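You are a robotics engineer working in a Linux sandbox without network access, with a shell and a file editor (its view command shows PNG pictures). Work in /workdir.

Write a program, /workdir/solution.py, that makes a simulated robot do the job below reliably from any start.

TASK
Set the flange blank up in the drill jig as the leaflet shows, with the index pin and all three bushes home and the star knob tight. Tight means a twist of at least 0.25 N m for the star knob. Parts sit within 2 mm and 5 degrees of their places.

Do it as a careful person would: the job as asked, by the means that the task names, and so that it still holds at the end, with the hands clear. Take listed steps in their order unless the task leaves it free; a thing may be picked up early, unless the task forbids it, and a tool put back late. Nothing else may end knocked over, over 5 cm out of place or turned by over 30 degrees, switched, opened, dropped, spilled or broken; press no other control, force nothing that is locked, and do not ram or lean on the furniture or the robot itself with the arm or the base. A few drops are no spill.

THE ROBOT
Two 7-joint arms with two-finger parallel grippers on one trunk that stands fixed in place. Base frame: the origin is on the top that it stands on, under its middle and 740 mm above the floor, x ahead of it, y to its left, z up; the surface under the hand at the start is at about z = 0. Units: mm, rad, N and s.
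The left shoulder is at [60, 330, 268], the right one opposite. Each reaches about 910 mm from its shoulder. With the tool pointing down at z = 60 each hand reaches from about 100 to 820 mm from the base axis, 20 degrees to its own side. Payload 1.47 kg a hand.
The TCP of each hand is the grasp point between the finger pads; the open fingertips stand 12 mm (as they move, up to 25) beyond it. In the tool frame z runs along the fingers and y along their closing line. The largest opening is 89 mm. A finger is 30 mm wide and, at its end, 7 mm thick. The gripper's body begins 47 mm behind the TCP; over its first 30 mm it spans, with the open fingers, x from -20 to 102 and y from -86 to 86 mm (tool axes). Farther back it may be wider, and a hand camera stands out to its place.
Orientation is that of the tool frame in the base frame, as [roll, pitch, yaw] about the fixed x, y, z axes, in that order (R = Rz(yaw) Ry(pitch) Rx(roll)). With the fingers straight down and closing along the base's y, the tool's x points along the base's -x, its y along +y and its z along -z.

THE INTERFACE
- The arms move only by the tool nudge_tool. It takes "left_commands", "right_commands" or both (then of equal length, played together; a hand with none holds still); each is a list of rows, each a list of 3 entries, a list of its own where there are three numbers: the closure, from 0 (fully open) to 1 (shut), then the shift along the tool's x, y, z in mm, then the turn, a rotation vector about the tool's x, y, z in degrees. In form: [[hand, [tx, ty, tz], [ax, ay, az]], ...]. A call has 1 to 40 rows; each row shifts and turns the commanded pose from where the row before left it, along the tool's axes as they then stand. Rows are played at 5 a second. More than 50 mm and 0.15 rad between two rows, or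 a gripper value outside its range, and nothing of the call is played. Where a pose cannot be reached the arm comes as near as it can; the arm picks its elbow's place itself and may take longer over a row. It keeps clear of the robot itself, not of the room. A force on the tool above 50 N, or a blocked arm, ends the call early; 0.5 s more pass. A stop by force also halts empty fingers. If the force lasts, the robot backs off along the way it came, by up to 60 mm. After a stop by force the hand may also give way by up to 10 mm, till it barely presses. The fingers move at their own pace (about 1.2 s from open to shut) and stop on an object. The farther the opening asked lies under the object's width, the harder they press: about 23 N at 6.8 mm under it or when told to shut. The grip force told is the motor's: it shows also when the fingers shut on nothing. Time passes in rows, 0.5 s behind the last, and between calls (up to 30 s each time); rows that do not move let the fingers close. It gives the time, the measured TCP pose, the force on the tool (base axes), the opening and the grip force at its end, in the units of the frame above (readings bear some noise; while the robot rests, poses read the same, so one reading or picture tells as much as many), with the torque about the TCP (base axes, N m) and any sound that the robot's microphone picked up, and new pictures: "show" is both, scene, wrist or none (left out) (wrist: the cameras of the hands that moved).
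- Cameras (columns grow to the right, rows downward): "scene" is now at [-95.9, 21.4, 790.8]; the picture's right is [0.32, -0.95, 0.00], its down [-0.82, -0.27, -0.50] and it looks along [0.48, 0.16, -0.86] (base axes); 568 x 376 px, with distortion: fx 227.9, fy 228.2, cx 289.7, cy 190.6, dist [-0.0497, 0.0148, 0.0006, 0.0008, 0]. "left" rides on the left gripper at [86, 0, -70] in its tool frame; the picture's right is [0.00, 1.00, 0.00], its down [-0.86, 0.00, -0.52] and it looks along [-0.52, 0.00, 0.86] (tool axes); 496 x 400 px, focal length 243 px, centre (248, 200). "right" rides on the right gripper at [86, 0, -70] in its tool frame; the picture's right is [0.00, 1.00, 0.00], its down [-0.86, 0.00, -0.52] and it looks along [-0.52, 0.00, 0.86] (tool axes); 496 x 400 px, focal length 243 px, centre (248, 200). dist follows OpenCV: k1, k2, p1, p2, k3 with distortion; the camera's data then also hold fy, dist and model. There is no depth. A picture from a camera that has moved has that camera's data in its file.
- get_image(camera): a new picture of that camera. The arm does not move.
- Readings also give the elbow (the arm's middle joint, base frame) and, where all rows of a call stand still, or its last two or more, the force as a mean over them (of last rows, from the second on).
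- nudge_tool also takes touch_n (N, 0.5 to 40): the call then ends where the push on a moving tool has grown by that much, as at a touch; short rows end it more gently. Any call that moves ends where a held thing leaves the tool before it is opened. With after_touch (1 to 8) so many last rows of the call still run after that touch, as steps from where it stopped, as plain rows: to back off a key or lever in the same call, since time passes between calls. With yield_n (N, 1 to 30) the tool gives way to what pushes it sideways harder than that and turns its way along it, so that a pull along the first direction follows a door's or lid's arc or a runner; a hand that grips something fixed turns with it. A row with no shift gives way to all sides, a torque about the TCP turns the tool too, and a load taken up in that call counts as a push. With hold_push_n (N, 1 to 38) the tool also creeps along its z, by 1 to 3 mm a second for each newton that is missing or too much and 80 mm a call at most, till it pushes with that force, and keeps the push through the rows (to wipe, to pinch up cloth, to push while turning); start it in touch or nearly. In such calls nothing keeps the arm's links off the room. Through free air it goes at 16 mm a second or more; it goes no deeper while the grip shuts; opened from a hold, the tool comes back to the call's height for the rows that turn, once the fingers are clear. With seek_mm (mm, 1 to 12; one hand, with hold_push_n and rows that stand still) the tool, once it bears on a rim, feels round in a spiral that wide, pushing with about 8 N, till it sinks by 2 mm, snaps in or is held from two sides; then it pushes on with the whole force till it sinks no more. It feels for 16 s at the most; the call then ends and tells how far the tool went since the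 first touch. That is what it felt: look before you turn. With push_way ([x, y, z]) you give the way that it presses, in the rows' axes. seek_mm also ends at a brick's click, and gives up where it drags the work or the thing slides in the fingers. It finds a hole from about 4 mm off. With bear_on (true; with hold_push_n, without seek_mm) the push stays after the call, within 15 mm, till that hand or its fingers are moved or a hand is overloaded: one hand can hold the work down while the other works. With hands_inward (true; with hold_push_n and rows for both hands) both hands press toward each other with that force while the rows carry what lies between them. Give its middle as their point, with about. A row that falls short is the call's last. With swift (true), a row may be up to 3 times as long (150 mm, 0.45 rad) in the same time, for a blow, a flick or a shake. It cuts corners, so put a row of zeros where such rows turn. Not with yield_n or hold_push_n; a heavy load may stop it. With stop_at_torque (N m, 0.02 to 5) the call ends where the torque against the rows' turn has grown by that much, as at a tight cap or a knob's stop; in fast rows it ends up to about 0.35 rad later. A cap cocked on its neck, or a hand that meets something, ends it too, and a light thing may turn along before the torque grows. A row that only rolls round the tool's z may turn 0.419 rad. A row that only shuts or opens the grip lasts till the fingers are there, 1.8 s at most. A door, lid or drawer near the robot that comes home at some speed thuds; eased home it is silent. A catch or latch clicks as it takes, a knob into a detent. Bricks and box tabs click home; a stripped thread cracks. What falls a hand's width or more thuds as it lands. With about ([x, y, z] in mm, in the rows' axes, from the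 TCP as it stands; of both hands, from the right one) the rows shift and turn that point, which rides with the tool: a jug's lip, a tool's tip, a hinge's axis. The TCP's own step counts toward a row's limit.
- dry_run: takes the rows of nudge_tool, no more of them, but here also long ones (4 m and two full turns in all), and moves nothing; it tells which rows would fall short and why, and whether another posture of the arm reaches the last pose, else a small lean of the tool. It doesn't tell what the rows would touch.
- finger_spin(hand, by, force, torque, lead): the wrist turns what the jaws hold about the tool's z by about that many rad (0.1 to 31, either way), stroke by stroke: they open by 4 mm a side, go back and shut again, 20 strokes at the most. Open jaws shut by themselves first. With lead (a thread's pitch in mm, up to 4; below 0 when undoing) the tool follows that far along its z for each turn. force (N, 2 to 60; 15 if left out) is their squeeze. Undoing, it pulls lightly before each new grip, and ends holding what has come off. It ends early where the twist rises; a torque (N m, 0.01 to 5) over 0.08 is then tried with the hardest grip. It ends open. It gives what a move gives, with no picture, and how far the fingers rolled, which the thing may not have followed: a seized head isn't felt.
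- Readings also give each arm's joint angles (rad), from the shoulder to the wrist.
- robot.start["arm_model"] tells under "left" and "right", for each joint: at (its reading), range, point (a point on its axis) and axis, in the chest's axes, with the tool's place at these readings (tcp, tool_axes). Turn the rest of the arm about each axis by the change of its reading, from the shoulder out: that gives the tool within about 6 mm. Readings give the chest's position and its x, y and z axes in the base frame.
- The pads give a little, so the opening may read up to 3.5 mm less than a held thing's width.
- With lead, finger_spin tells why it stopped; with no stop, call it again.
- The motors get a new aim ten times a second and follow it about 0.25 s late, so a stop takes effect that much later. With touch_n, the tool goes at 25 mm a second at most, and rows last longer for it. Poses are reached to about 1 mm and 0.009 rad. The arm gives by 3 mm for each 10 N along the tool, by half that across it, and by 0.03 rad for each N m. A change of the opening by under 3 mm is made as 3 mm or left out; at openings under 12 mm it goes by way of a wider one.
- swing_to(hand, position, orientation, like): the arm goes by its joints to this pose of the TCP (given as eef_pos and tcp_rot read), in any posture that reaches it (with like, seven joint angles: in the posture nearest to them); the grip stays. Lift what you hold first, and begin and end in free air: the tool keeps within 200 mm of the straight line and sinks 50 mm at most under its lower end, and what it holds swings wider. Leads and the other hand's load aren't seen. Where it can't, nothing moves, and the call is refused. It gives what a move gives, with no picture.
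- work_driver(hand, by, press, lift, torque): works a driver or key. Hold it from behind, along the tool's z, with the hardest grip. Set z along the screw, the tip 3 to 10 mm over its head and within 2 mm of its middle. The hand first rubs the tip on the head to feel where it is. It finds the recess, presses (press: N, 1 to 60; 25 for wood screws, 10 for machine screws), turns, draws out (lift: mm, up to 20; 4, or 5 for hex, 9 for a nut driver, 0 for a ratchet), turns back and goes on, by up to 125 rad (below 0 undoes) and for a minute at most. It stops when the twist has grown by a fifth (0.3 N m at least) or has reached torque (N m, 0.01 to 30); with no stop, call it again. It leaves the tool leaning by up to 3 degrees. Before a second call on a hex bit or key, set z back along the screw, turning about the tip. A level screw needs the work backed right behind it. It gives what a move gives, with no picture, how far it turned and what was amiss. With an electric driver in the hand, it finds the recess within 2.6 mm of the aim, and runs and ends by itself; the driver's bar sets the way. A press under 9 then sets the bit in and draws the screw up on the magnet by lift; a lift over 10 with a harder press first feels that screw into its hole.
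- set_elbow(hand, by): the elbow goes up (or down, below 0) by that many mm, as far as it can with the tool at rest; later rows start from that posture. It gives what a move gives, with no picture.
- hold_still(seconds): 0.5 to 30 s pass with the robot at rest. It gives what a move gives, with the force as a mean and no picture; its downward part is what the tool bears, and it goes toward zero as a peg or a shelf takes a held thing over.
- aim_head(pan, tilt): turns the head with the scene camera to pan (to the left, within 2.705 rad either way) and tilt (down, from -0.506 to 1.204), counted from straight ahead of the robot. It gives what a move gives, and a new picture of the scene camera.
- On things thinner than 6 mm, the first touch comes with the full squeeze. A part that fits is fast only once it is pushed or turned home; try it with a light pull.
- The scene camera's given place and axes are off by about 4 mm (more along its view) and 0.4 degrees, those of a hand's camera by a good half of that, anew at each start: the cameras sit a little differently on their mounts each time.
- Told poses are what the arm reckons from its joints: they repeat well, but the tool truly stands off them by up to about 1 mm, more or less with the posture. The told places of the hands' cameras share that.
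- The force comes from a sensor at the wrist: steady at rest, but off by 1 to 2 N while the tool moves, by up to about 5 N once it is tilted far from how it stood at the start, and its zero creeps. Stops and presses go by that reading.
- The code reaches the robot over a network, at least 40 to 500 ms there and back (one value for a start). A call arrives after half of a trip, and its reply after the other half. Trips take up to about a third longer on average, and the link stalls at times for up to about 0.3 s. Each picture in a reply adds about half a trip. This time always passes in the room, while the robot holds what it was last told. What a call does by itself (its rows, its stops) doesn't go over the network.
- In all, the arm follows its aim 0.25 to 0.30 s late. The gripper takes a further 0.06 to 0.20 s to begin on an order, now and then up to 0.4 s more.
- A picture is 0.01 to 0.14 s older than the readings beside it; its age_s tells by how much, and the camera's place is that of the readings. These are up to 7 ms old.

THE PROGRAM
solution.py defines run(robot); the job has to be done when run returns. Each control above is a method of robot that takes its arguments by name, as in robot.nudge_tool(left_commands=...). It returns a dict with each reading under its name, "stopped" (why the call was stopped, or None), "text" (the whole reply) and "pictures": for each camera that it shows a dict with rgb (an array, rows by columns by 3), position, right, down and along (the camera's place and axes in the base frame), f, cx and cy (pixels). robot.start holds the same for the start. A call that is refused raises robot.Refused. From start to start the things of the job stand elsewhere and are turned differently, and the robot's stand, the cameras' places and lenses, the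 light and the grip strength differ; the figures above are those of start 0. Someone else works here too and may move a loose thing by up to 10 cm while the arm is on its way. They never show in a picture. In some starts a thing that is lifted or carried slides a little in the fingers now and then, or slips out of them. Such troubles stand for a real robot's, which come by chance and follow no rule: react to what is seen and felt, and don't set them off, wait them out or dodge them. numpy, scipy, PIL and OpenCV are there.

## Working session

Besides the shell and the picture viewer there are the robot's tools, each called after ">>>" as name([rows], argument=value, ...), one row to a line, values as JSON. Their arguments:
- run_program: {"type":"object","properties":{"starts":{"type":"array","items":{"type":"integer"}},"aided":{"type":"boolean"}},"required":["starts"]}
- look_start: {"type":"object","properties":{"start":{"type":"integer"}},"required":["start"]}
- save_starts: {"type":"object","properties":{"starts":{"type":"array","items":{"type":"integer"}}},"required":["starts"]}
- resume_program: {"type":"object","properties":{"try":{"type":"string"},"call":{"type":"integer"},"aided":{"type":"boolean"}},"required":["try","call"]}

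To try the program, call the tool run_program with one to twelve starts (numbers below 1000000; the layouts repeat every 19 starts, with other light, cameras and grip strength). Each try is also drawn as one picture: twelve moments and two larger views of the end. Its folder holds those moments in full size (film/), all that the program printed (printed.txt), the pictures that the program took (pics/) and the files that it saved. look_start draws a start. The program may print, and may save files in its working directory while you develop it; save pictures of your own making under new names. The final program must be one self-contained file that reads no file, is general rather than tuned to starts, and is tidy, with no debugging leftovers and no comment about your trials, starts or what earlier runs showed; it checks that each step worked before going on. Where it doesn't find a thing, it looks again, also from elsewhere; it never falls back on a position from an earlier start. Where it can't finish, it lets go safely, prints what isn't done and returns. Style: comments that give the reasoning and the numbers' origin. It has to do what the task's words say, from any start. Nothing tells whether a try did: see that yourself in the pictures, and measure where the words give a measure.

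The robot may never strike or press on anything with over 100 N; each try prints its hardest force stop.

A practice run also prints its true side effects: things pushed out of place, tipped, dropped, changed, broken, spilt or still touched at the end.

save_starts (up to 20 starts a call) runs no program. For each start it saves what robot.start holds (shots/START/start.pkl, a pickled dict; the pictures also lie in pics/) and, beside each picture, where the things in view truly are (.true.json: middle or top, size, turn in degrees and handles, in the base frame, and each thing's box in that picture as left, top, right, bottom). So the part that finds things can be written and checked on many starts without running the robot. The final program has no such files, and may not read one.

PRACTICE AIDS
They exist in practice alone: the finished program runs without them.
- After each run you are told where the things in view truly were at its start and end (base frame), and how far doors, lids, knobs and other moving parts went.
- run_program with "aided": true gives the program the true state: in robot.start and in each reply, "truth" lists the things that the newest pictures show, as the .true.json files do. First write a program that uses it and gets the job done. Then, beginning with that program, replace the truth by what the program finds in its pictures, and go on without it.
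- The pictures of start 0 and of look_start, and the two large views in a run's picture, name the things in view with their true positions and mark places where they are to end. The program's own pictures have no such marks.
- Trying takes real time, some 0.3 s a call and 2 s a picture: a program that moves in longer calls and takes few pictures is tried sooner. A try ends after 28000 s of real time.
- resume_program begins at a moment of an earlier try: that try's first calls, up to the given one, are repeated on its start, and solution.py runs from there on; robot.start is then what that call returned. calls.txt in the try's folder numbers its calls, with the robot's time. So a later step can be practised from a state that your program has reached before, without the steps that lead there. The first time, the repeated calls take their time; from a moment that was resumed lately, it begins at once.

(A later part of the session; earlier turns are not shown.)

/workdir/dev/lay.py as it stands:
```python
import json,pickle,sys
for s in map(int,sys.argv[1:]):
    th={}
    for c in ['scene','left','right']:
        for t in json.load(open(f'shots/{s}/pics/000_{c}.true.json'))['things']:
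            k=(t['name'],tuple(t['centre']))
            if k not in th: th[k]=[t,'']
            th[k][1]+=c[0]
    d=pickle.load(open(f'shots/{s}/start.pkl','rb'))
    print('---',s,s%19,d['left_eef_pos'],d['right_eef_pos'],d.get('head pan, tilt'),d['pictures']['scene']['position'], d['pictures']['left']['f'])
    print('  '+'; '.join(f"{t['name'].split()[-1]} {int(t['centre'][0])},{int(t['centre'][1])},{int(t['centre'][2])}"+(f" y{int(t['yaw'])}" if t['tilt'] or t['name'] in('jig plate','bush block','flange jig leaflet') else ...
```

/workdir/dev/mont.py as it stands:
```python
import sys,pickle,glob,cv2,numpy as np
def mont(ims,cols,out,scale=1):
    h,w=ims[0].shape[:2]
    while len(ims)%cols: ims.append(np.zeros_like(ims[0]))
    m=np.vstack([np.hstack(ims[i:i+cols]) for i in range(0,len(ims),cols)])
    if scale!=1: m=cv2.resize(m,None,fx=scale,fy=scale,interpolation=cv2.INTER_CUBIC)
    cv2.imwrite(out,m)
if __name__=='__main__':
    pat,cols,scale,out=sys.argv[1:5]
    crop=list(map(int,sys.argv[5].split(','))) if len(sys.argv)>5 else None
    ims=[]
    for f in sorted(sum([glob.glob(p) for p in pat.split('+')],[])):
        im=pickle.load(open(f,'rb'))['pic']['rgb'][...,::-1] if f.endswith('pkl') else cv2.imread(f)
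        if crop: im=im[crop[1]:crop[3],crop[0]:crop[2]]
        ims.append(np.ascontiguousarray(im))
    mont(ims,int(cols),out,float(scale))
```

View /workdir/pics/a.png

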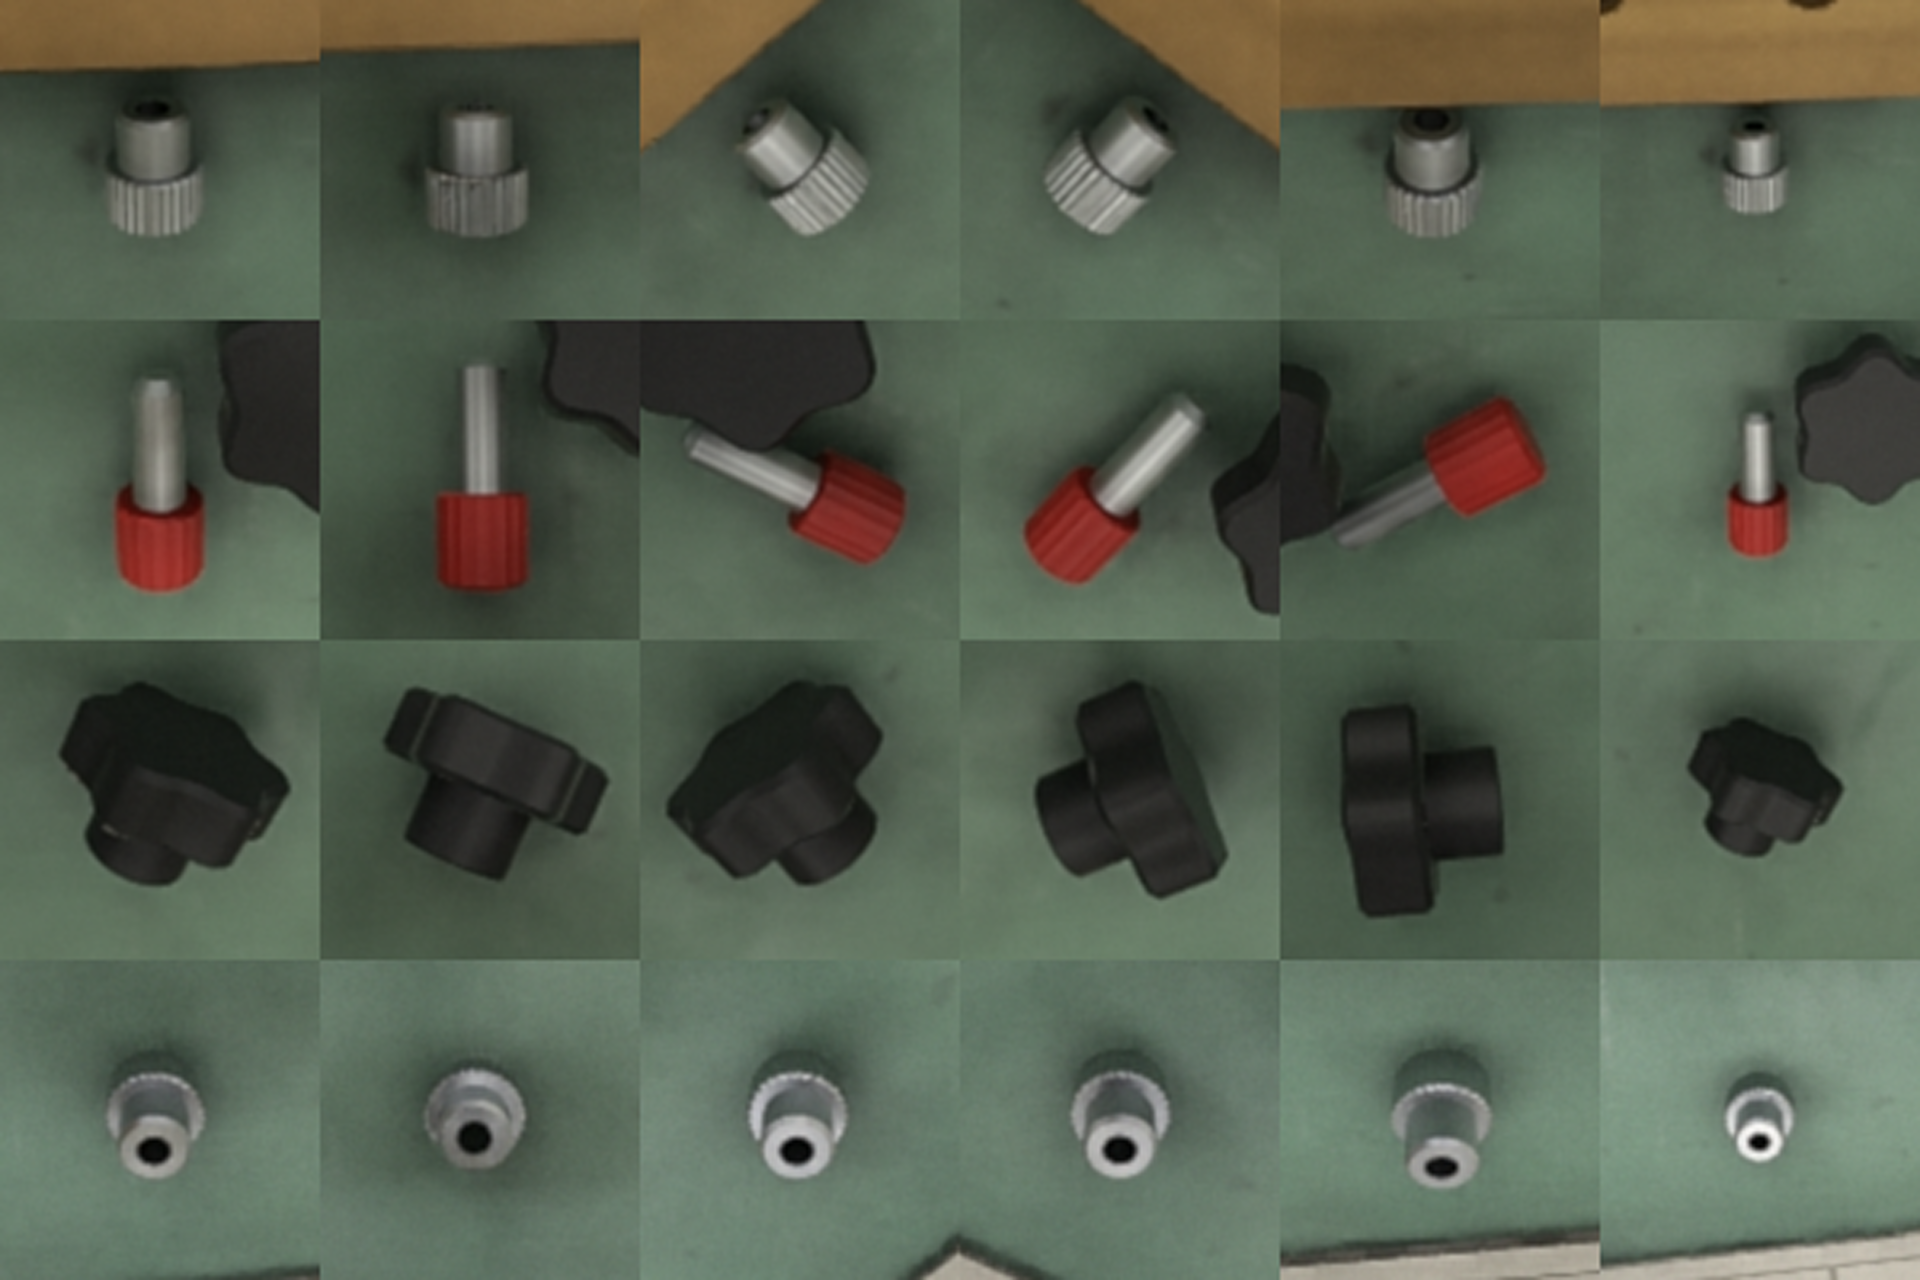

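View /workdir/pics/b.png

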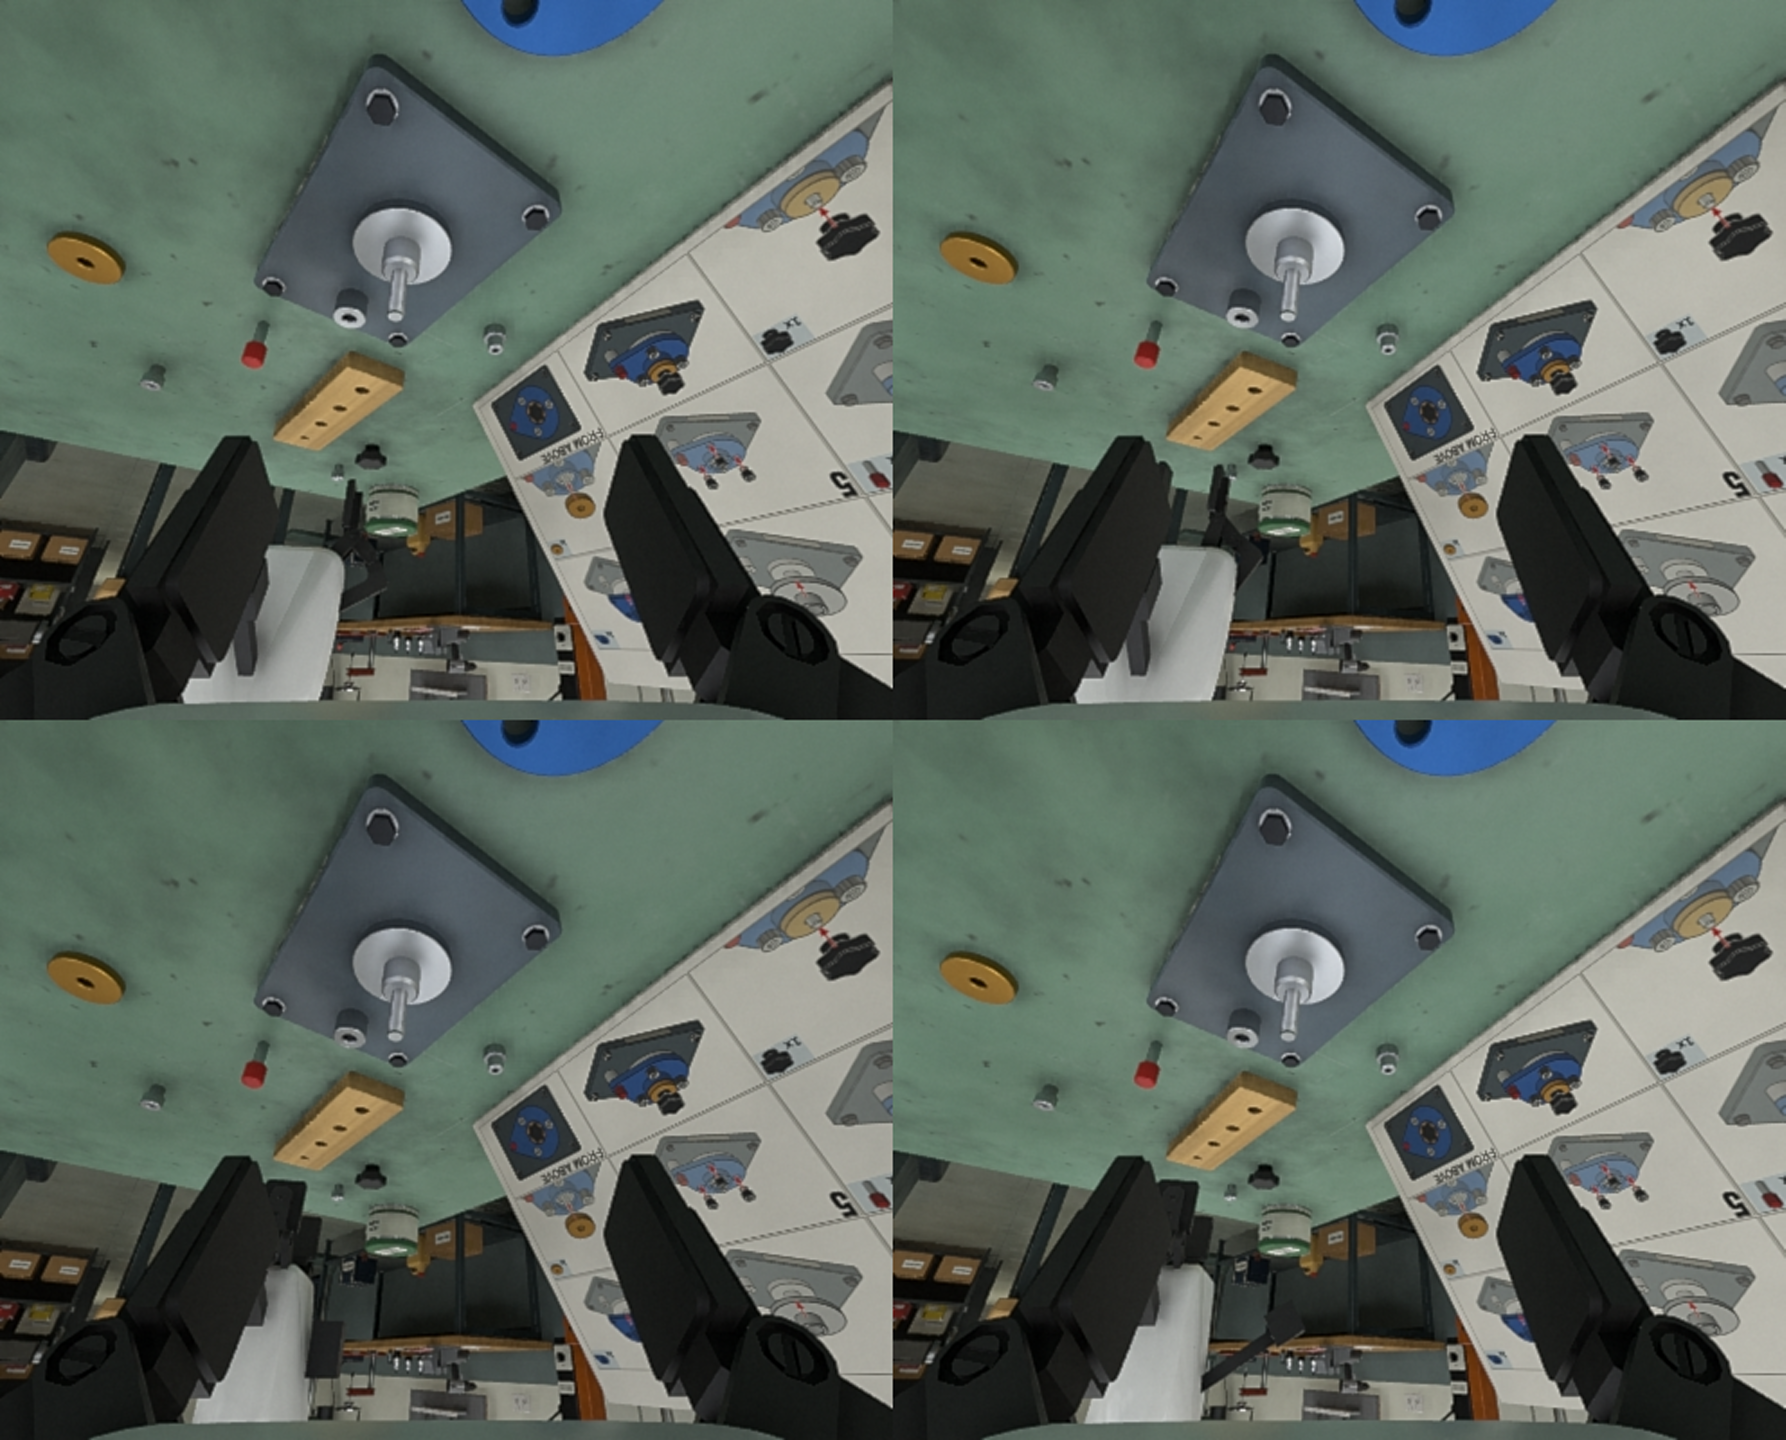

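```bash
cd /workdir && python3 dev/lay.py $(seq 0 18) && ls runs/008_start12 | tr '\n' ' ' && cat solution.py | sed -n 55,140p
```

```text
--- 0 0 [396.2, 239.5, 295.5] [385.1, -69.4, 303.0] [0.323, 1.042] [-95.9  21.4 790.8] 242.7
  block 441,-77,11 y-88; washer 480,189,5; bush 200,-3,12; bush 495,-13,10 y91 TILT90; bush 584,-144,12; blank 253,158,15; leaflet 668,189,133 y-87; pin 498,77,22; plate 443,390,13 y-25; knob 250,-93,14
--- 1 1 [457.9, 235.0, 304.9] [368.5, -132.0, 347.6] [-0.026, 1.065] [-94.   -1.7 789.3] 242.7
  block 410,-170,11 y-90; washer 179,38,5; bush 150,-119,12; bush 272,-169,12; bush 462,166,12; blank 208,255,15; leaflet 627,102,133 y-91; pin 464,6,22; plate 363,263,13 y-92; knob 520,-222,14
--- 2 2 [318.0, 40.3, 380.5] [375.1, -270.1, 346.7] [-0.138, 0.984] [-89.4  -9.8 794.8] 242.7
  block 460,-320,11 y-90; washer 330,-323,5; bush 466,-160,12; bush 471,-110,12; bush 598,-333,12; blank 483,303,15; leaflet 653,-16,133 y-94; pin 213,-402,22; plate 439,103,13 y-79; knob 247,-145,14
--- 3 3 [360.8, 153.1, 359.2] [354.7, -166.9, 321.8] None [-1489.7   654.2  1478.1] 242.7
  block 460,-220,11 y-90; washer 260,-168,5; bush 285,-109,12; bush 311,-47,12; bush 479,44,12; blank 244,172,15; leaflet 670,52,133 y-92; pin 414,-83,22; plate 392,365,13 y111; knob 561,-253,14
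--- 4 4 [392.3, 244.3, 272.5] [451.0, -104.2, 274.9] [0.354, 1.087] [-99.5  22.4 787.9] 242.7
  block 360,-120,11 y-90; washer 417,44,5; bush 131,110,12; bush 429,-233,12; bush 432,152,12; blank 228,294,15; leaflet 576,130,133 y-89; pin 171,-103,22; plate 292,522,13 y-155; tin 600,-380,35; knob 112,-18,14
--- 5 5 [346.0, 307.7, 377.7] [388.0, -50.9, 329.0] None [-2030.6   750.7  1183.8] 242.7
  block 410,-70,11 y-90; washer 305,65,5; bush 257,2,12; bush 308,-43,12; blank 192,288,15; leaflet 593,130,133 y-98; pin 210,12,22; plate 465,530,13 y118; knob 319,-210,14
--- 6 6 [439.3, 144.6, 277.5] [414.7, -206.2, 307.9] [-0.093, 1.087] [-95.7  -6.  787.8] 242.7
  block 460,-320,11 y-90; washer 243,29,5; bush 276,-173,12; bush 489,-70,12; bush 531,-198,12; blank 212,231,15; leaflet 669,-17,133 y-87; pin 364,-203,22; plate 409,77,13 y-34; knob 133,-236,14
--- 7 7 [365.4, 141.4, 314.7] [436.5, -249.3, 304.3] None [-2229.3   375.7  1363.1] 242.7
  block 410,-220,11 y-90; washer 445,52,5; bush 279,-174,12; bush 471,-308,12; bush 501,-159,12; blank 195,187,15; leaflet 611,113,133 y-89; pin 334,-79,22; plate 403,257,13 y70; tin 650,-480,35; knob 237,-109,14
--- 8 8 [406.5, 476.2, 374.5] [530.0, -13.4, 274.2] [0.379, 1.072] [-99.   24.3 788.9] 242.7
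  block 410,-70,11 y-90; washer 332,-159,5; bush 187,204,12; bush 195,-107,12; bush 418,142,12; blank 437,318,15; leaflet 629,200,133 y-90; pin 498,162,22; plate 261,502,13 y178; tin 650,-330,35; knob 288,-76,14
--- 9 9 [405.3, 223.9, 301.4] [384.6, -74.0, 328.1] [0.257, 1.094] [-98.1  16.3 787.4] 242.7
  block 360,-120,11 y-90; washer 395,67,5; bush 111,97,12; bush 271,21,12; bush 525,-173,12; blank 118,189,15; leaflet 569,126,133 y-90; pin 296,-189,22; plate 378,471,13 y-43; knob 253,-37,14
--- 10 10 [450.0, 324.7, 279.0] [460.0, -53.5, 350.6] None [-3947.2  -322.5  1455. ] 242.7
  block 360,-170,11 y-90; brush 588,575,6; washer 368,234,5; bush 379,57,12; blank 131,95,15; leaflet 581,41,133 y-89; plate 229,407,13 y120
--- 11 11 [364.1, 401.1, 380.5] [389.6, 39.5, 295.9] [0.51, 1.031] [-100.4   33.4  791.7] 242.7
  block 410,-70,11 y-90; washer 267,10,5; bush 211,140,12; bush 482,108,12; bush 494,-90,12; blank 274,479,15; leaflet 622,210,133 y-91; pin 270,1,31; plate 433,437,13 y-90; knob 247,281,14
--- 12 12 [373.8, 117.2, 312.3] [417.1, -201.2, 321.9] [-0.134, 1.037] [-92.6  -9.1 791.2] 242.7
  block 460,-220,11 y-90; washer 290,-27,5; bush 311,-136,12; bush 373,-193,12; bush 479,-408,12; blank 298,191,15; leaflet 679,50,133 y-90; pin 325,-237,22; plate 456,239,13 y90; knob 484,-42,14
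--- 13 13 [427.6, 176.9, 308.1] [359.8, -154.9, 377.0] [-0.045, 1.019] [-90.9  -3.1 792.4] 242.7
  block 460,-220,11 y-90; washer 197,-336,5; bush 254,71,12; bush 350,-231,12; bush 549,129,12; blank 256,339,15; leaflet 682,25,133 y-91; pin 174,-35,22; plate 457,280,13 y117; knob 633,-273,14
--- 14 14 [372.8, 121.9, 357.4] [337.3, -199.4, 378.7] [0.129, 1.04] [-92.8   8.6 791. ] 242.7
  block 460,-220,11 y-90; washer 343,-233,5; bush 179,-65,12; bush 331,144,12; bush 654,-295,12; blank 191,328,15; leaflet 664,42,133 y-91; pin 588,-378,22; plate 440,420,13 y-117; knob 484,45,14
--- 15 15 [371.5, 123.6, 330.7] [397.5, -236.7, 272.4] None [-2182.    773.5  1311. ] 242.7
  block 460,-220,11 y-90; washer 201,-202,5; bush 238,-99,12; bush 244,44,12; bush 385,-92,12; blank 262,220,15; leaflet 660,81,133 y-91; pin 475,-29,22; plate 452,268,13 y-50; knob 264,-11,14
--- 16 16 [434.1, 160.2, 295.4] [372.3, -122.0, 326.2] None [-2141.3   519.4  1290.6] 242.7
  block 460,-220,11 y-90; washer 242,40,5; bush 256,-52,12; bush 343,-99,12; blank 269,149,15; leaflet 629,-73,133 y-97; plate 325,365,13 y128; knob 469,-408,14
--- 17 17 [404.0, 335.3, 279.5] [462.4, -18.4, 377.6] [0.298, 0.998] [-92.7  20.7 793.8] 242.7
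  block 460,-70,11 y-90; washer 218,32,5; bush 284,-116,12; bush 517,150,12 y-91 TILT180; bush 560,-267,12; blank 542,573,15; leaflet 653,253,133 y-82; pin 348,30,22; plate 353,391,13 y100; knob 564,-164,14
--- 18 18 [449.1, 251.8, 309.4] [371.7, -122.9, 319.2] [0.162, 1.093] [-96.7  10.3 787.5] 242.7
  block 410,-170,11 y-90; washer 440,153,5; bush 321,-36,12; bush 478,10,12; bush 518,-151,12; blank 211,195,15; leaflet 628,103,133 y-92; pin 210,-5,22; plate 364,441,13 y97; knob 200,-258,14
calls.txt film film.png pics printed.txt shot_001_blank_over.pkl shot_002_blank_around.pkl shot_003_blank_held.pkl shot_004_blank_hover.pkl shot_005_blank_down.pkl shot_006_blank_after.pkl shot_007_plate_over.pkl shot_008_plate_around.pkl shot_009_plate_held.pkl shot_010_plate_hover.pkl shot_011_plate_down.pkl shot_012_plate_after.pkl shot_013_pin_over.pkl shot_014_pin_around.pkl shot_015_pin_held.pkl shot_016_pin_hover.pkl shot_017_pin_down.pkl shot_018_pin_after.pkl shot_019_bush_over.pkl shot_020_bush_around.pkl shot_021_bush_held.pkl shot_022_bush_hover.pkl shot_023_bush_down.pkl shot_024_bush_after.pkl shot_025_bush_over.pkl shot_026_bush_around.pkl shot_027_bush_held.pkl shot_028_bush_hover.pkl shot_029_bush_down.pkl shot_030_bush_after.pkl shot_031_bush_over.pkl shot_032_bush_around.pkl shot_033_bush_held.pkl shot_034_bush_hover.pkl shot_035_bush_down.pkl shot_036_bush_after.pkl shot_037_washer_over.pkl shot_038_washer_around.pkl shot_039_washer_held.pkl shot_040_washer_hover.pkl shot_041_washer_down.pkl shot_042_washer_after.pkl shot_043_knob_over.pkl shot_044_knob_around.pkl shot_045_knob_held.pkl shot_046_knob_hover.pkl shot_047_knob_down.pkl solution.py         cam=np.array(target,float)-along*d
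        p=cam-R@np.array([86,0,-70.])
        q,Q=b.cmd[h]
        if np.linalg.norm((q-p)[:2])>70:
            b.move(h,[q[0],q[1],max(q[2],150)],Q)
            b.move(h,[p[0],p[1],max(p[2],150)],R)
        b.move(h,p,R)
        b.pic(h,name)
def tip(w): return 12+math.sqrt(55**2-(w/2-9)**2)-42.04
def run(robot):
    b=B(robot); b.truth=robot.start['truth']; T0=robot.start['truth']
    def get(n,T=None): return [t for t in (T or b.truth) if t['name']==n]
    odd=[t for t in get('drill bush') if t['tilt']][0]
    h='right'
    b.move('left',[300,600,300],DOWN)
    c=odd['centre']
    for y,pi,d in [(0,0,150),(0,-15,150),(-40,0,150),(40,0,150),(0,15,150),(0,0,220)]:
        b.look(h,c,d,y,pi,'odd')
    b.move(h,[350,-100,200],DOWN)
    if odd['tilt']==180:
        # outline of the right gripper, seen by the left camera
        b.move('left',[400,330,230],TR(0)); b.move('left',[400,330,230],TR(-45,0))
        b.move('left',[330,260,200],TR(-60,45))
        for yaw,g in [(-60,0),(-60,0.55),(30,0),(-150,0)]:
            b.g[h]=g; b.move(h,[420,-10,130],TR(-60)); b.move(h,[420,-10,130],TR(yaw)); b.pic('left','gripper')
        return
    spot=np.array([300.,-120])
    for name,w,zt,zdrop,pitch in [('index pin',18,28,35,-50),('star knob',42,12,30,-60)]:
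        b.pic(h,'find'); t=get(name,T0)[0]; xy=t['centre'][:2]
        b.g[h]=1-(w+22)/89
        b.move(h,[*xy,150],DOWN); b.move(h,[*xy,zt+tip(w)],step=15); b.grip(h,1); b.move(h,[*xy,130],step=20)
        b.move(h,[*spot,130],step=20); b.move(h,[*spot,zdrop+tip(w)*.5],TR(0,pitch),step=20); b.grip(h,0.1)
        b.move(h,[*spot,150],TR(0,0)); b.grip(h,0); b.pic(h,'find'); t=get(name)[0]; print(t)
        for y,pi,d in [(0,0,150),(0,-31,150),(-60,0,150),(40,0,150),(-120,0,150),(0,0,220)]:
            b.look(h,t['centre'],d,y,pi,name.split()[1])
        b.move(h,[*spot,150],DOWN)
        spot=np.array([290.,-230])
```

View /workdir/start0/pics/000_scene.png

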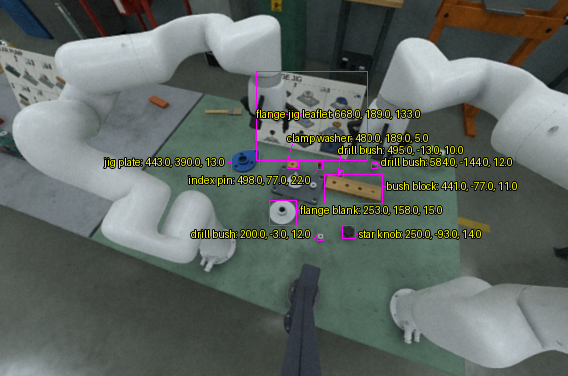

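```bash
cd /workdir && python3 dev/mont.py 'runs/008_start12/shot*_hover.pkl' 4 2 pics/a.png 128,100,368,340 && python3 dev/mont.py 'runs/008_start12/shot*_after.pkl+runs/008_start12/shot*knob_over.pkl' 4 2 pics/b.png 128,60,368,300; ls runs/010_start0 runs/010_start0/pics | head -60; cat runs/010_start0/pics/*01*.json | head -c 1500
```

```text
runs/010_start0:
calls.txt
film
film.png
pics
printed.txt
shot_001_odd.pkl
shot_002_odd.pkl
shot_003_odd.pkl
shot_004_odd.pkl
shot_005_odd.pkl
shot_006_odd.pkl
shot_007_find.pkl
shot_008_find.pkl
shot_009_pin.pkl
shot_010_pin.pkl
shot_011_pin.pkl
shot_012_pin.pkl
shot_013_pin.pkl
shot_014_pin.pkl
shot_015_find.pkl
shot_016_find.pkl
shot_017_knob.pkl
shot_018_knob.pkl
shot_019_knob.pkl
shot_020_knob.pkl
shot_021_knob.pkl
shot_022_knob.pkl
solution.py

runs/010_start0/pics:
000_left.json
000_left.png
000_right.json
000_right.png
000_scene.json
000_scene.png
006_right.json
006_right.png
008_right.json
008_right.png
010_right.json
010_right.png
013_right.json
013_right.png
015_right.json
015_right.png
017_right.json
017_right.png
019_right.json
019_right.png
033_right.json
033_right.png
035_right.json
035_right.png
037_right.json
037_right.png
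040_right.json
040_right.png
042_right.json
{"position": [435.8, 35.4, 139.0], "right": [0.6427, 0.7662, 0.0043], "down": [0.6553, -0.5527, 0.5148], "along": [0.3967, -0.328, -0.8573], "f": 242.7, "cx": 248.0, "cy": 200.0, "age_s": 0.034}{"position": [436.5, -62.8, 138.7], "right": [-0.6452, 0.764, -0.0019], "down": [0.6538, 0.5533, 0.5161], "along": [0.3954, 0.3318, -0.8565], "f": 242.7, "cx": 248.0, "cy": 200.0, "age_s": 0.035}{"position": [386.9, -12.9, 113.6], "right": [0.0015, 1.0, -0.0009], "down": [0.6915, -0.0003, 0.7224], "along": [0.7224, -0.0018, -0.6915], "f": 242.7, "cx": 248.0, "cy": 200.0, "age_s": 0.031}{"position": [381.3, -13.3, 198.0], "right": [0.0016, 1.0, 0.001], "down": [0.8552, -0.0019, 0.5184], "along": [0.5184, 0.0001, -0.8552], "f": 242.7, "cx": 248.0, "cy": 200.0, "age_s": 0.02}{"position": [264.2, -100.7, 268.5], "right": [0.0011, 1.0, 0.0025], "down": [0.8539, -0.0023, 0.5204], "along": [0.5204, 0.0014, -0.8539], "f": 242.7, "cx": 248.0, "cy": 200.0, "age_s": 0.049}
```

View /workdir/pics/a.png

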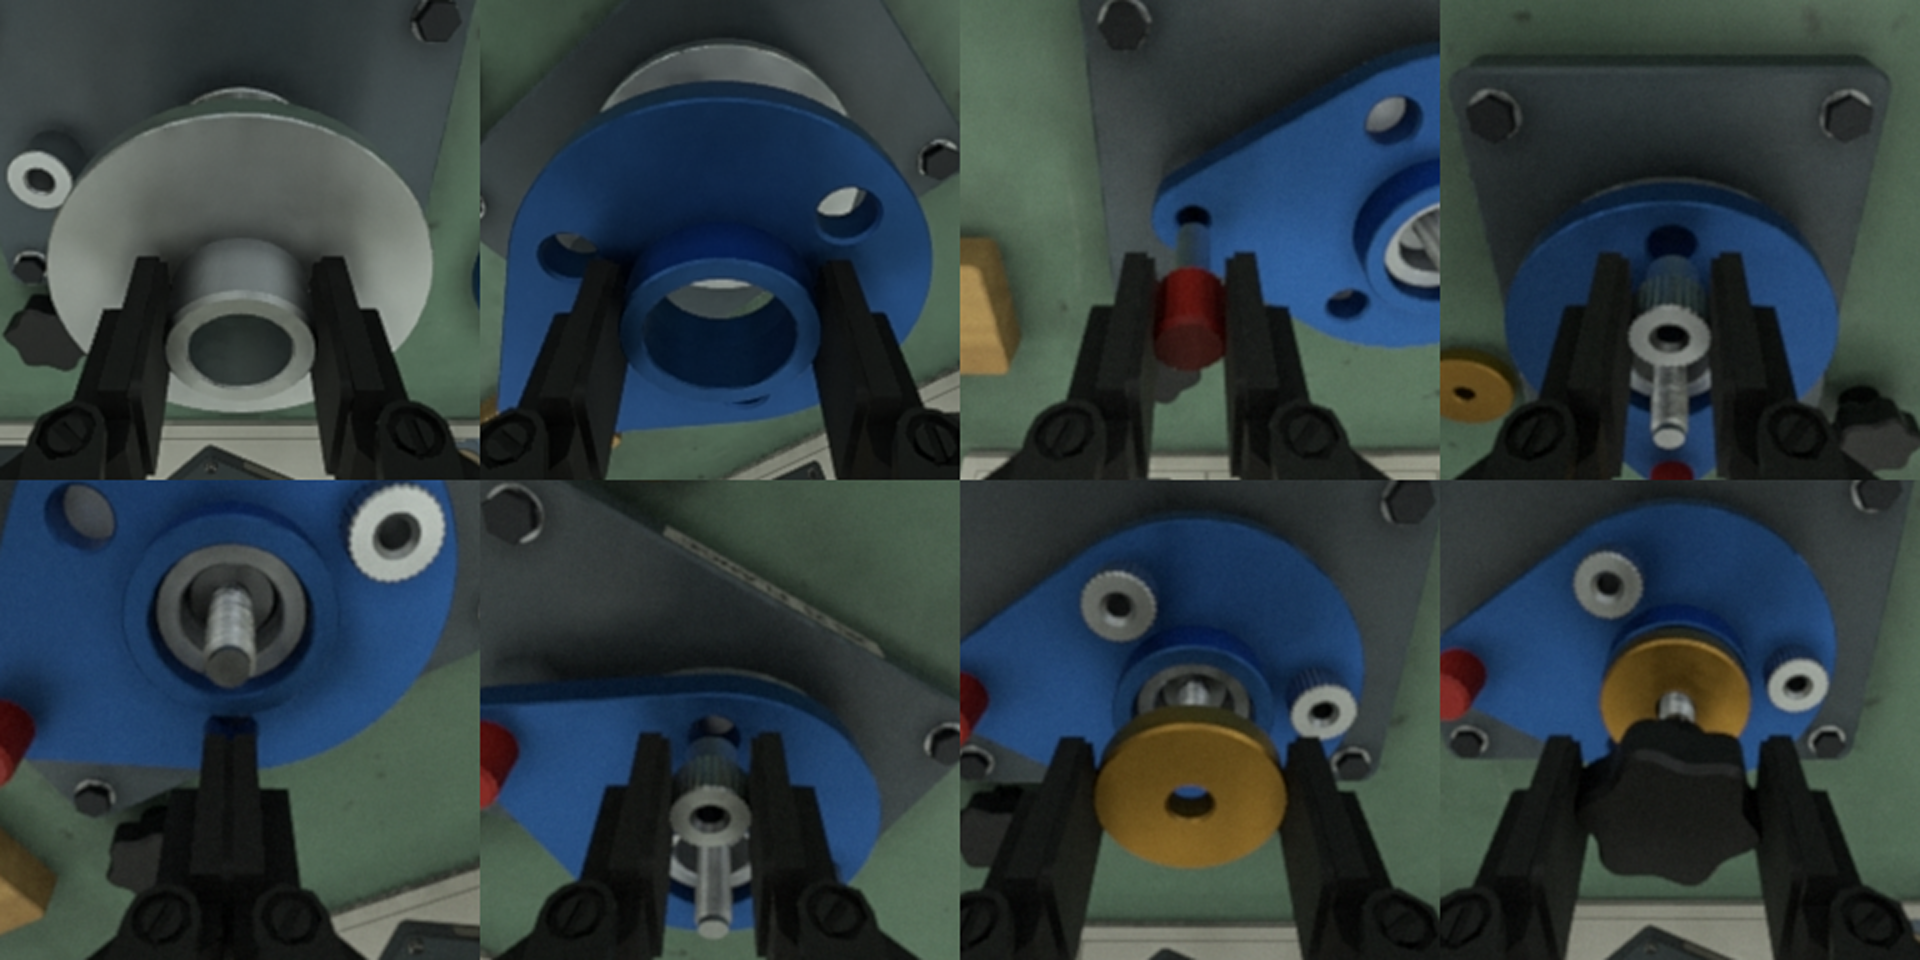

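View /workdir/pics/b.png

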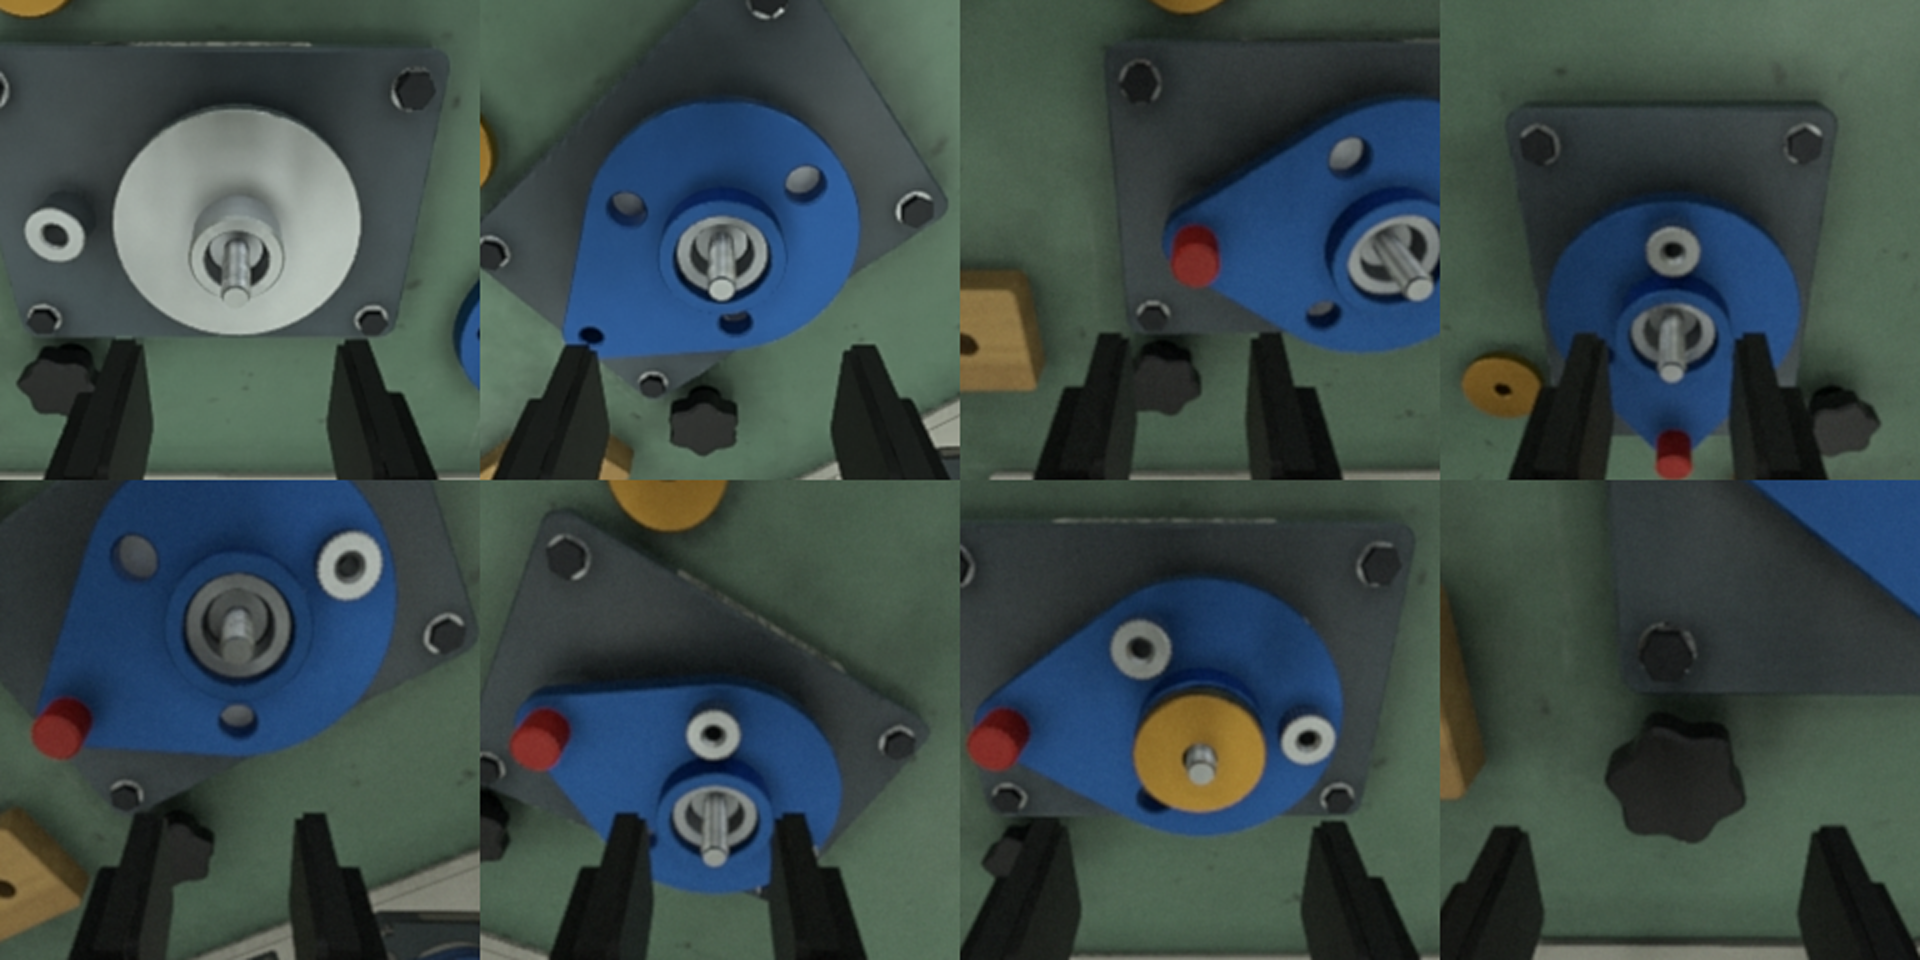

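```bash
cd /workdir && sed -n 57,200p runs/008_start12/solution.py; cut -c1-420 runs/008_start12/printed.txt | sed -n 1,75p
```

```text
        q,Q=b.cmd[h]
        if np.linalg.norm((q-p)[:2])>70:
            b.move(h,[q[0],q[1],max(q[2],150)],Q)
            b.move(h,[p[0],p[1],max(p[2],150)],R)
        b.move(h,p,R)
        b.pic(h,name)
def tip(w): return 12+math.sqrt(55**2-(w/2-9)**2)-42.04
def run(robot):
    b=B(robot); J=np.array([390.,50]); truth=robot.start['truth']
    def where(n,i=0):
        return [t for t in truth if t['name']==n][i]
    def show(o,n): print('   TRUTH',[(t['centre'],t['yaw'],t['tilt']) for t in o.get('truth',[]) if t['name']==n])
    def pick(h,xy,yaw,w,ztip,name):
        R=TR(yaw); b.g[h]=1-(w+22)/89
        b.move(h,[*xy,150],R); b.move(h,[*xy,ztip+tip(w)+45],R); b.pic(h,name+'_over')
        b.move(h,[*xy,ztip+tip(w)],R,step=10,touch_n=4); b.pic(h,name+'_around')
        b.grip(h,1); b.move(h,[*xy,150],R); b.pic(h,name+'_held')
    def put(h,xy,yaw,w,ztip,z0,name,lift):
        R=TR(yaw); z=z0+ztip+tip(w)
        b.move(h,[*xy,max(150,z+lift+5)],R); b.move(h,[*xy,z+lift],R); b.pic(h,name+'_hover')
        o=b.move(h,[*xy,z-3],R,step=3,touch_n=5); print('  short by',b.pose(h)[0][2]-z)
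        b.pic(h,name+'_down')
        if b.pose(h)[0][2]-z>2:
            o=b.up(robot.nudge_tool(**{h+'_commands':[[1,Z3,Z3]]*5},hold_push_n=8,seek_mm=4)); print(o['text'][-500:]); b.cmd[h]=b.pose(h)
            print('  short by',b.pose(h)[0][2]-z, b.pose(h)[0][:2]-xy)
        if name=='knob': return
        b.grip(h,1-(w+10)/89); b.move(h,[*xy,150],R); b.pic(h,name+'_after'); print('   TRUTH',[(t['name'],t['centre'],t['yaw'],t['tilt']) for t in b.truth if np.hypot(*(t['centre'][:2]-J))<90])
    b.move('right',[330,-400,300],DOWN)
    pick('left',where('flange blank')['centre'][:2],0,36,12,'blank'); put('left',J,0,36,12,24,'blank',62)
    t=where('jig plate'); a=math.radians(t['yaw']); c=np.array(t['centre'][:2])-16.5*np.array([math.cos(a),math.sin(a)])
    b.move('left',[*c,150],TR(70))
    pick('left',c,140,48,13.5,'plate'); b.move('left',[*J,170],TR(50)); put('left',J,140-(t['yaw']+90),48,13.5,34,'plate',52)
    b.move('left',[350,450,300],DOWN)
    pick('right',where('index pin')['centre'][:2],0,18,28,'pin'); put('right',J+[0,-74],0,18,28,22,'pin',32)
    for i,(a,yaw) in enumerate([(90,-90),(-30,-30),(210,30)]):
        pick('right',where('drill bush',i)['centre'][:2],0,20,12.5,'bush'); a=math.radians(a)
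        put('right',J+39*np.array([math.cos(a),math.sin(a)]),yaw,20,12.5,35,'bush',20)
    pick('right',where('clamp washer')['centre'][:2],0,46,1.5,'washer'); put('right',J,0,46,1.5,60,'washer',28)
    pick('right',where('star knob')['centre'][:2],0,42,12,'knob'); put('right',J,0,42,12,80,'knob',10)
move right [ 330 -400  300] err [ 0.  -0.3 -0.1] [ 0.0006 -0.005  -0.0016] None [0.1, 0.1, -0.1] 88.8 t 1.9
move left [298. 191. 150.] err [-1.  -0.4 -0.1] [0.0006 0.     0.0016] None [0.0, 0.3, 0.2] 58.0 t 3.6
move left [298.  191.   81.2] err [-0.6 -0.4 -0.3] [ 0.0016  0.002  -0.0006] None [-0.2, 0.0, -0.1] 58.0 t 4.7
move left [298.  191.   36.2] err [-0.2 -0.3  0.2] [ 0.0016 -0.     -0.0006] None [0.2, -0.1, -0.1] 58.0 t 7.5
grip left 1 35.6 27.7 [0.2, 0.1, 0.0] 9.8 None
move left [298. 191. 150.] err [-0.6  0.1  0. ] [0.0016 0.002  0.0016] None [0.1, 0.0, -2.4] 35.6 t 11.2
move left [390.  50. 150.] err [-0.5  0.7  0. ] [ 0.0006 -0.     -0.0006] None [0.1, 0.3, -2.2] 35.6 t 13.7
move left [390.   50.  122.2] err [-0.5 -0.3  0.5] [ 0.0006 -0.     -0.0006] None [0.0, 0.1, -2.3] 35.6 t 15.4
move left [390.   50.   57.2] err [-0.6 -0.2  5.1] [ 0.0006 -0.     -0.0006] stopped in row 22 (left hand): the force on the tool changed by as much as was asked; the commanded pose now lies on the row's line, as far along as the tool got [0.0, -0.1, -1.9] 35.6 t 20.9
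  short by 2.081360134997844
, -0.2]
right_mean force: [0.04, -0.09, -0.12]
right_ft_torque: [0.03, 0.0, -0.01]
right_grip_width: 88.8
right_grasp_force: 0.0
right_joint angles: [0.977, -1.115, -0.716, 2.375, -0.642, 1.721, -2.642]
right_elbow: [-48.9, -553.0, 433.0]
left joints allow a turn about the tool's z of: [0.524, -6.283]
the left tool went since the first touch: [0.3, 0.5, -1.3]
chest position: [-0.1, -0.1, 268.1]
chest axes: [[1.0, 0.0, 0.0002], [0.0, 1.0, 0.0], [-0.0002, 0.0, 1.0]]
head pan, tilt: [-0.134, 1.037]
  short by 0.6813601349978455 [0.1 0.2]
grip left 0.4831460674157303 46.1 0.0 [0.1, 0.0, 0.0] 40.2 None
move left [390.  50. 150.] err [-0.8  1.4 -6.5] [-0.0016 -0.002   0.0036] None [0.0, 0.3, 0.2] 46.1 t 41.3
   TRUTH [('flange blank', [390.0, 50.0, 41.0], 10.0, 0)]
move left [456.  222.5 150. ] err [ 1.  -0.8 -0.5] [-0.0003  0.005  -0.0031] None [0.0, 0.1, 0.2] 46.1 t 44.1
move left [456.  222.5 150. ] err [ 1.1 -0.8  0.1] [ 0.001   0.0083 -0.0039] None [0.1, 0.2, -0.1] 70.0 t 46.6
move left [456.  222.5  81.4] err [ 0.6 -0.7  0.3] [ 0.0002  0.009  -0.0048] None [0.0, 0.0, -0.1] 70.0 t 47.8
move left [456.  222.5  36.4] err [ 0.1 -0.6 -0.1] [ 0.0002  0.009  -0.0048] None [-0.1, 0.1, 0.1] 70.0 t 50.6
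grip left 1 47.6 27.1 [-0.1, 0.4, 0.2] 53.1 None
move left [456.  222.5 150. ] err [ 0.2 -0.5 -0.3] [ 0.0041  0.0057 -0.0049] None [-0.1, 0.1, -3.2] 47.6 t 54.6
move left [390.  50. 170.] err [ 0.2 -1.5 -0.4] [ 0.0086  0.004  -0.0041] None [0.1, 0.1, -3.1] 47.6 t 58.0
move left [390.  50. 150.] err [ 0.4 -0.9  0. ] [ 0.0073  0.0031 -0.0005] None [0.0, -0.1, -3.3] 47.6 t 62.3
move left [390.   50.  122.4] err [-0.4 -1.   0. ] [0.0072 0.0031 0.0035] None [0.3, 0.4, -3.1] 47.6 t 63.3
move left [390.   50.   67.4] err [ 0.3 -0.2  6. ] [ 0.0008  0.0019 -0.0055] stopped in row 19 (left hand): the force on the tool changed by as much as was asked; the commanded pose now lies on the row's line, as far along as the tool got [0.1, 0.7, -2.2] 47.6 t 68.0
  short by 3.024973778708187
force: 0.0
right_joint angles: [0.977, -1.114, -0.716, 2.375, -0.642, 1.721, -2.642]
right_elbow: [-48.9, -553.0, 433.0]
left joints allow a turn about the tool's z of: [0.698, -5.934]
the left tool went since the first touch: [0.3, 0.9, -1.1]
chest position: [-0.1, -0.1, 268.1]
chest axes: [[1.0, 0.0, 0.0], [0.0, 1.0, 0.0], [0.0, 0.0, 1.0]]
head pan, tilt: [-0.134, 1.037]
stopped in row 5 (left hand): it sank and bears again, or is held from two sides; the commanded pose is now the measured one
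  short by 1.8249737787081841 [1.2 0.3]
grip left 0.348314606741573 58.0 0.1 [-0.1, -0.1, 0.1] 80.1 None
move left [390.  50. 150.] err [-0.1  0.2  0.2] [-0.0057 -0.0043 -0.0035] None [0.3, 0.1, 0.1] 58.0 t 81.2
   TRUTH [('flange blank', [390.0, 50.0, 41.0], 10.0, 0), ('jig plate', [390.0, 34.0, 49.0], -92.0, 0)]
move left [350 450 300] err [-0.5  0.5 -1.4] [-0.0056 -0.004   0.0006] None [-0.3, -0.2, 0.1] 58.0 t 85.0
move right [ 325. -237.  150.] err [ 0.5 -0.6 -1. ] [-0.0066  0.002  -0.0016] None [0.0, -0.2, -0.2] 39.6 t 86.8
move right [ 325. -237.   98.] err [ 0.7 -0.5 -0.7] [-0.0036  0.     -0.0016] None [0.2, 0.2, -0.2] 39.6 t 88.0
move right [ 325. -237.   53.] err [ 1.3 -0.4 -0.8] [-0.0036  0.     -0.0016] None [-0.1, 0.3, 0.0] 39.6 t 90.8
grip right 1 17.2 27.9 [-0.2, 0.6, -0.2] 92.8 None
move right [ 325. -237.  150.] err [ 0.3 -0.5  0.2] [-0.0026 -0.004  -0.0016] None [0.1, -0.3, -0.4] 17.2 t 94.2
move right [390. -24. 150.] err [ 1.9 -0.7  0.1] [-0.0026 -0.005  -0.0036] None [0.0, -0.1, -0.2] 17.2 t 96.2
move right [390. -24. 107.] err [-0.8  0.4 -0.5] [-0.0016  0.004   0.0016] None [-0.4, -0.1, -0.3] 17.2 t 97.1
move right [390. -24.  72.] err [0.3 0.8 1.9] [-0.0036  0.002   0.0016] stopped in row 12 (right hand): the force on the tool changed by as much as was asked; the commanded pose now lies on the row's line, as far along as the tool got [1.0, 0.0, 1.1] 17.2 t 100.8
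  short by -1.0600000000000023
grip right 0.6853932584269663 28.0 0.1 [-0.4, 0.0, 0.0] 102.4 None
move right [390. -24. 150.] err [-1.1 -1.  -0.9] [0.0056 0.     0.0026] None [-0.3, 0.0, 0.1] 28.0 t 103.5
   TRUTH [('flange blank', [390.0, 50.0, 41.0], 10.0, 0), ('jig plate', [390.0, 33.0, 49.0], -90.0, 0), ('index pin', [390.0, -24.0, 44.0], -145.0, 0)]
move right [ 311. -136.  150.] err [-0.9 -0.6 -0.9] [ 0.0106 -0.005   0.0016] None [0.2, -0.1, 0.3] 42.0 t 105.3
move right [ 311.  -136.    82.5] err [-0.6 -0.7 -1.1] [0.0036 0.002  0.0016] None [0.0, -0.1, 0.1] 42.0 t 106.4
move right [ 311.  -136.    37.5] err [-1.2 -1.  -1.6] [0.0056 0.     0.0036] None [0.1, 0.0, -0.1] 42.0 t 109.2
grip right 1 20.0 28.7 [0.2, -0.2, 0.1] 111.0 None
move right [ 311. -136.  150.] err [-0.2 -0.3  0.1] [-0.0036  0.003   0.0006] None [-0.2, -0.2, -0.7] 20.0 t 112.3
move right [390.  89. 150.] err [ 0.5  0.9 -0.5] [0.004  0.0016 0.0022] None [0.0, 0.2, -0.2] 20.0 t 115.8
move right [390.   89.   92.5] err [ 0.3 -0.5 -0.2] [-0.003   0.0016  0.0002] None [0.0, 0.2, -0.1] 20.0 t 117.1
move right [390.   89.   69.5] err [ 1.3  0.1 14.2] [-0.002   0.0004  0.0002] stopped in row 5 (right hand): the force on the tool changed by as much as was asked; the commanded pose now lies on the row's line, as far along as the tool got [-0.3, 0.0, 0.1] 20.0 t 119.0
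  short by 11.249091660529913
rce: 28.0
right_joint angles: [1.602, 0.56, -0.768, 1.939, 0.515, 0.848, -1.009]
right_elbow: [91.0, -141.2, 496.1]
```

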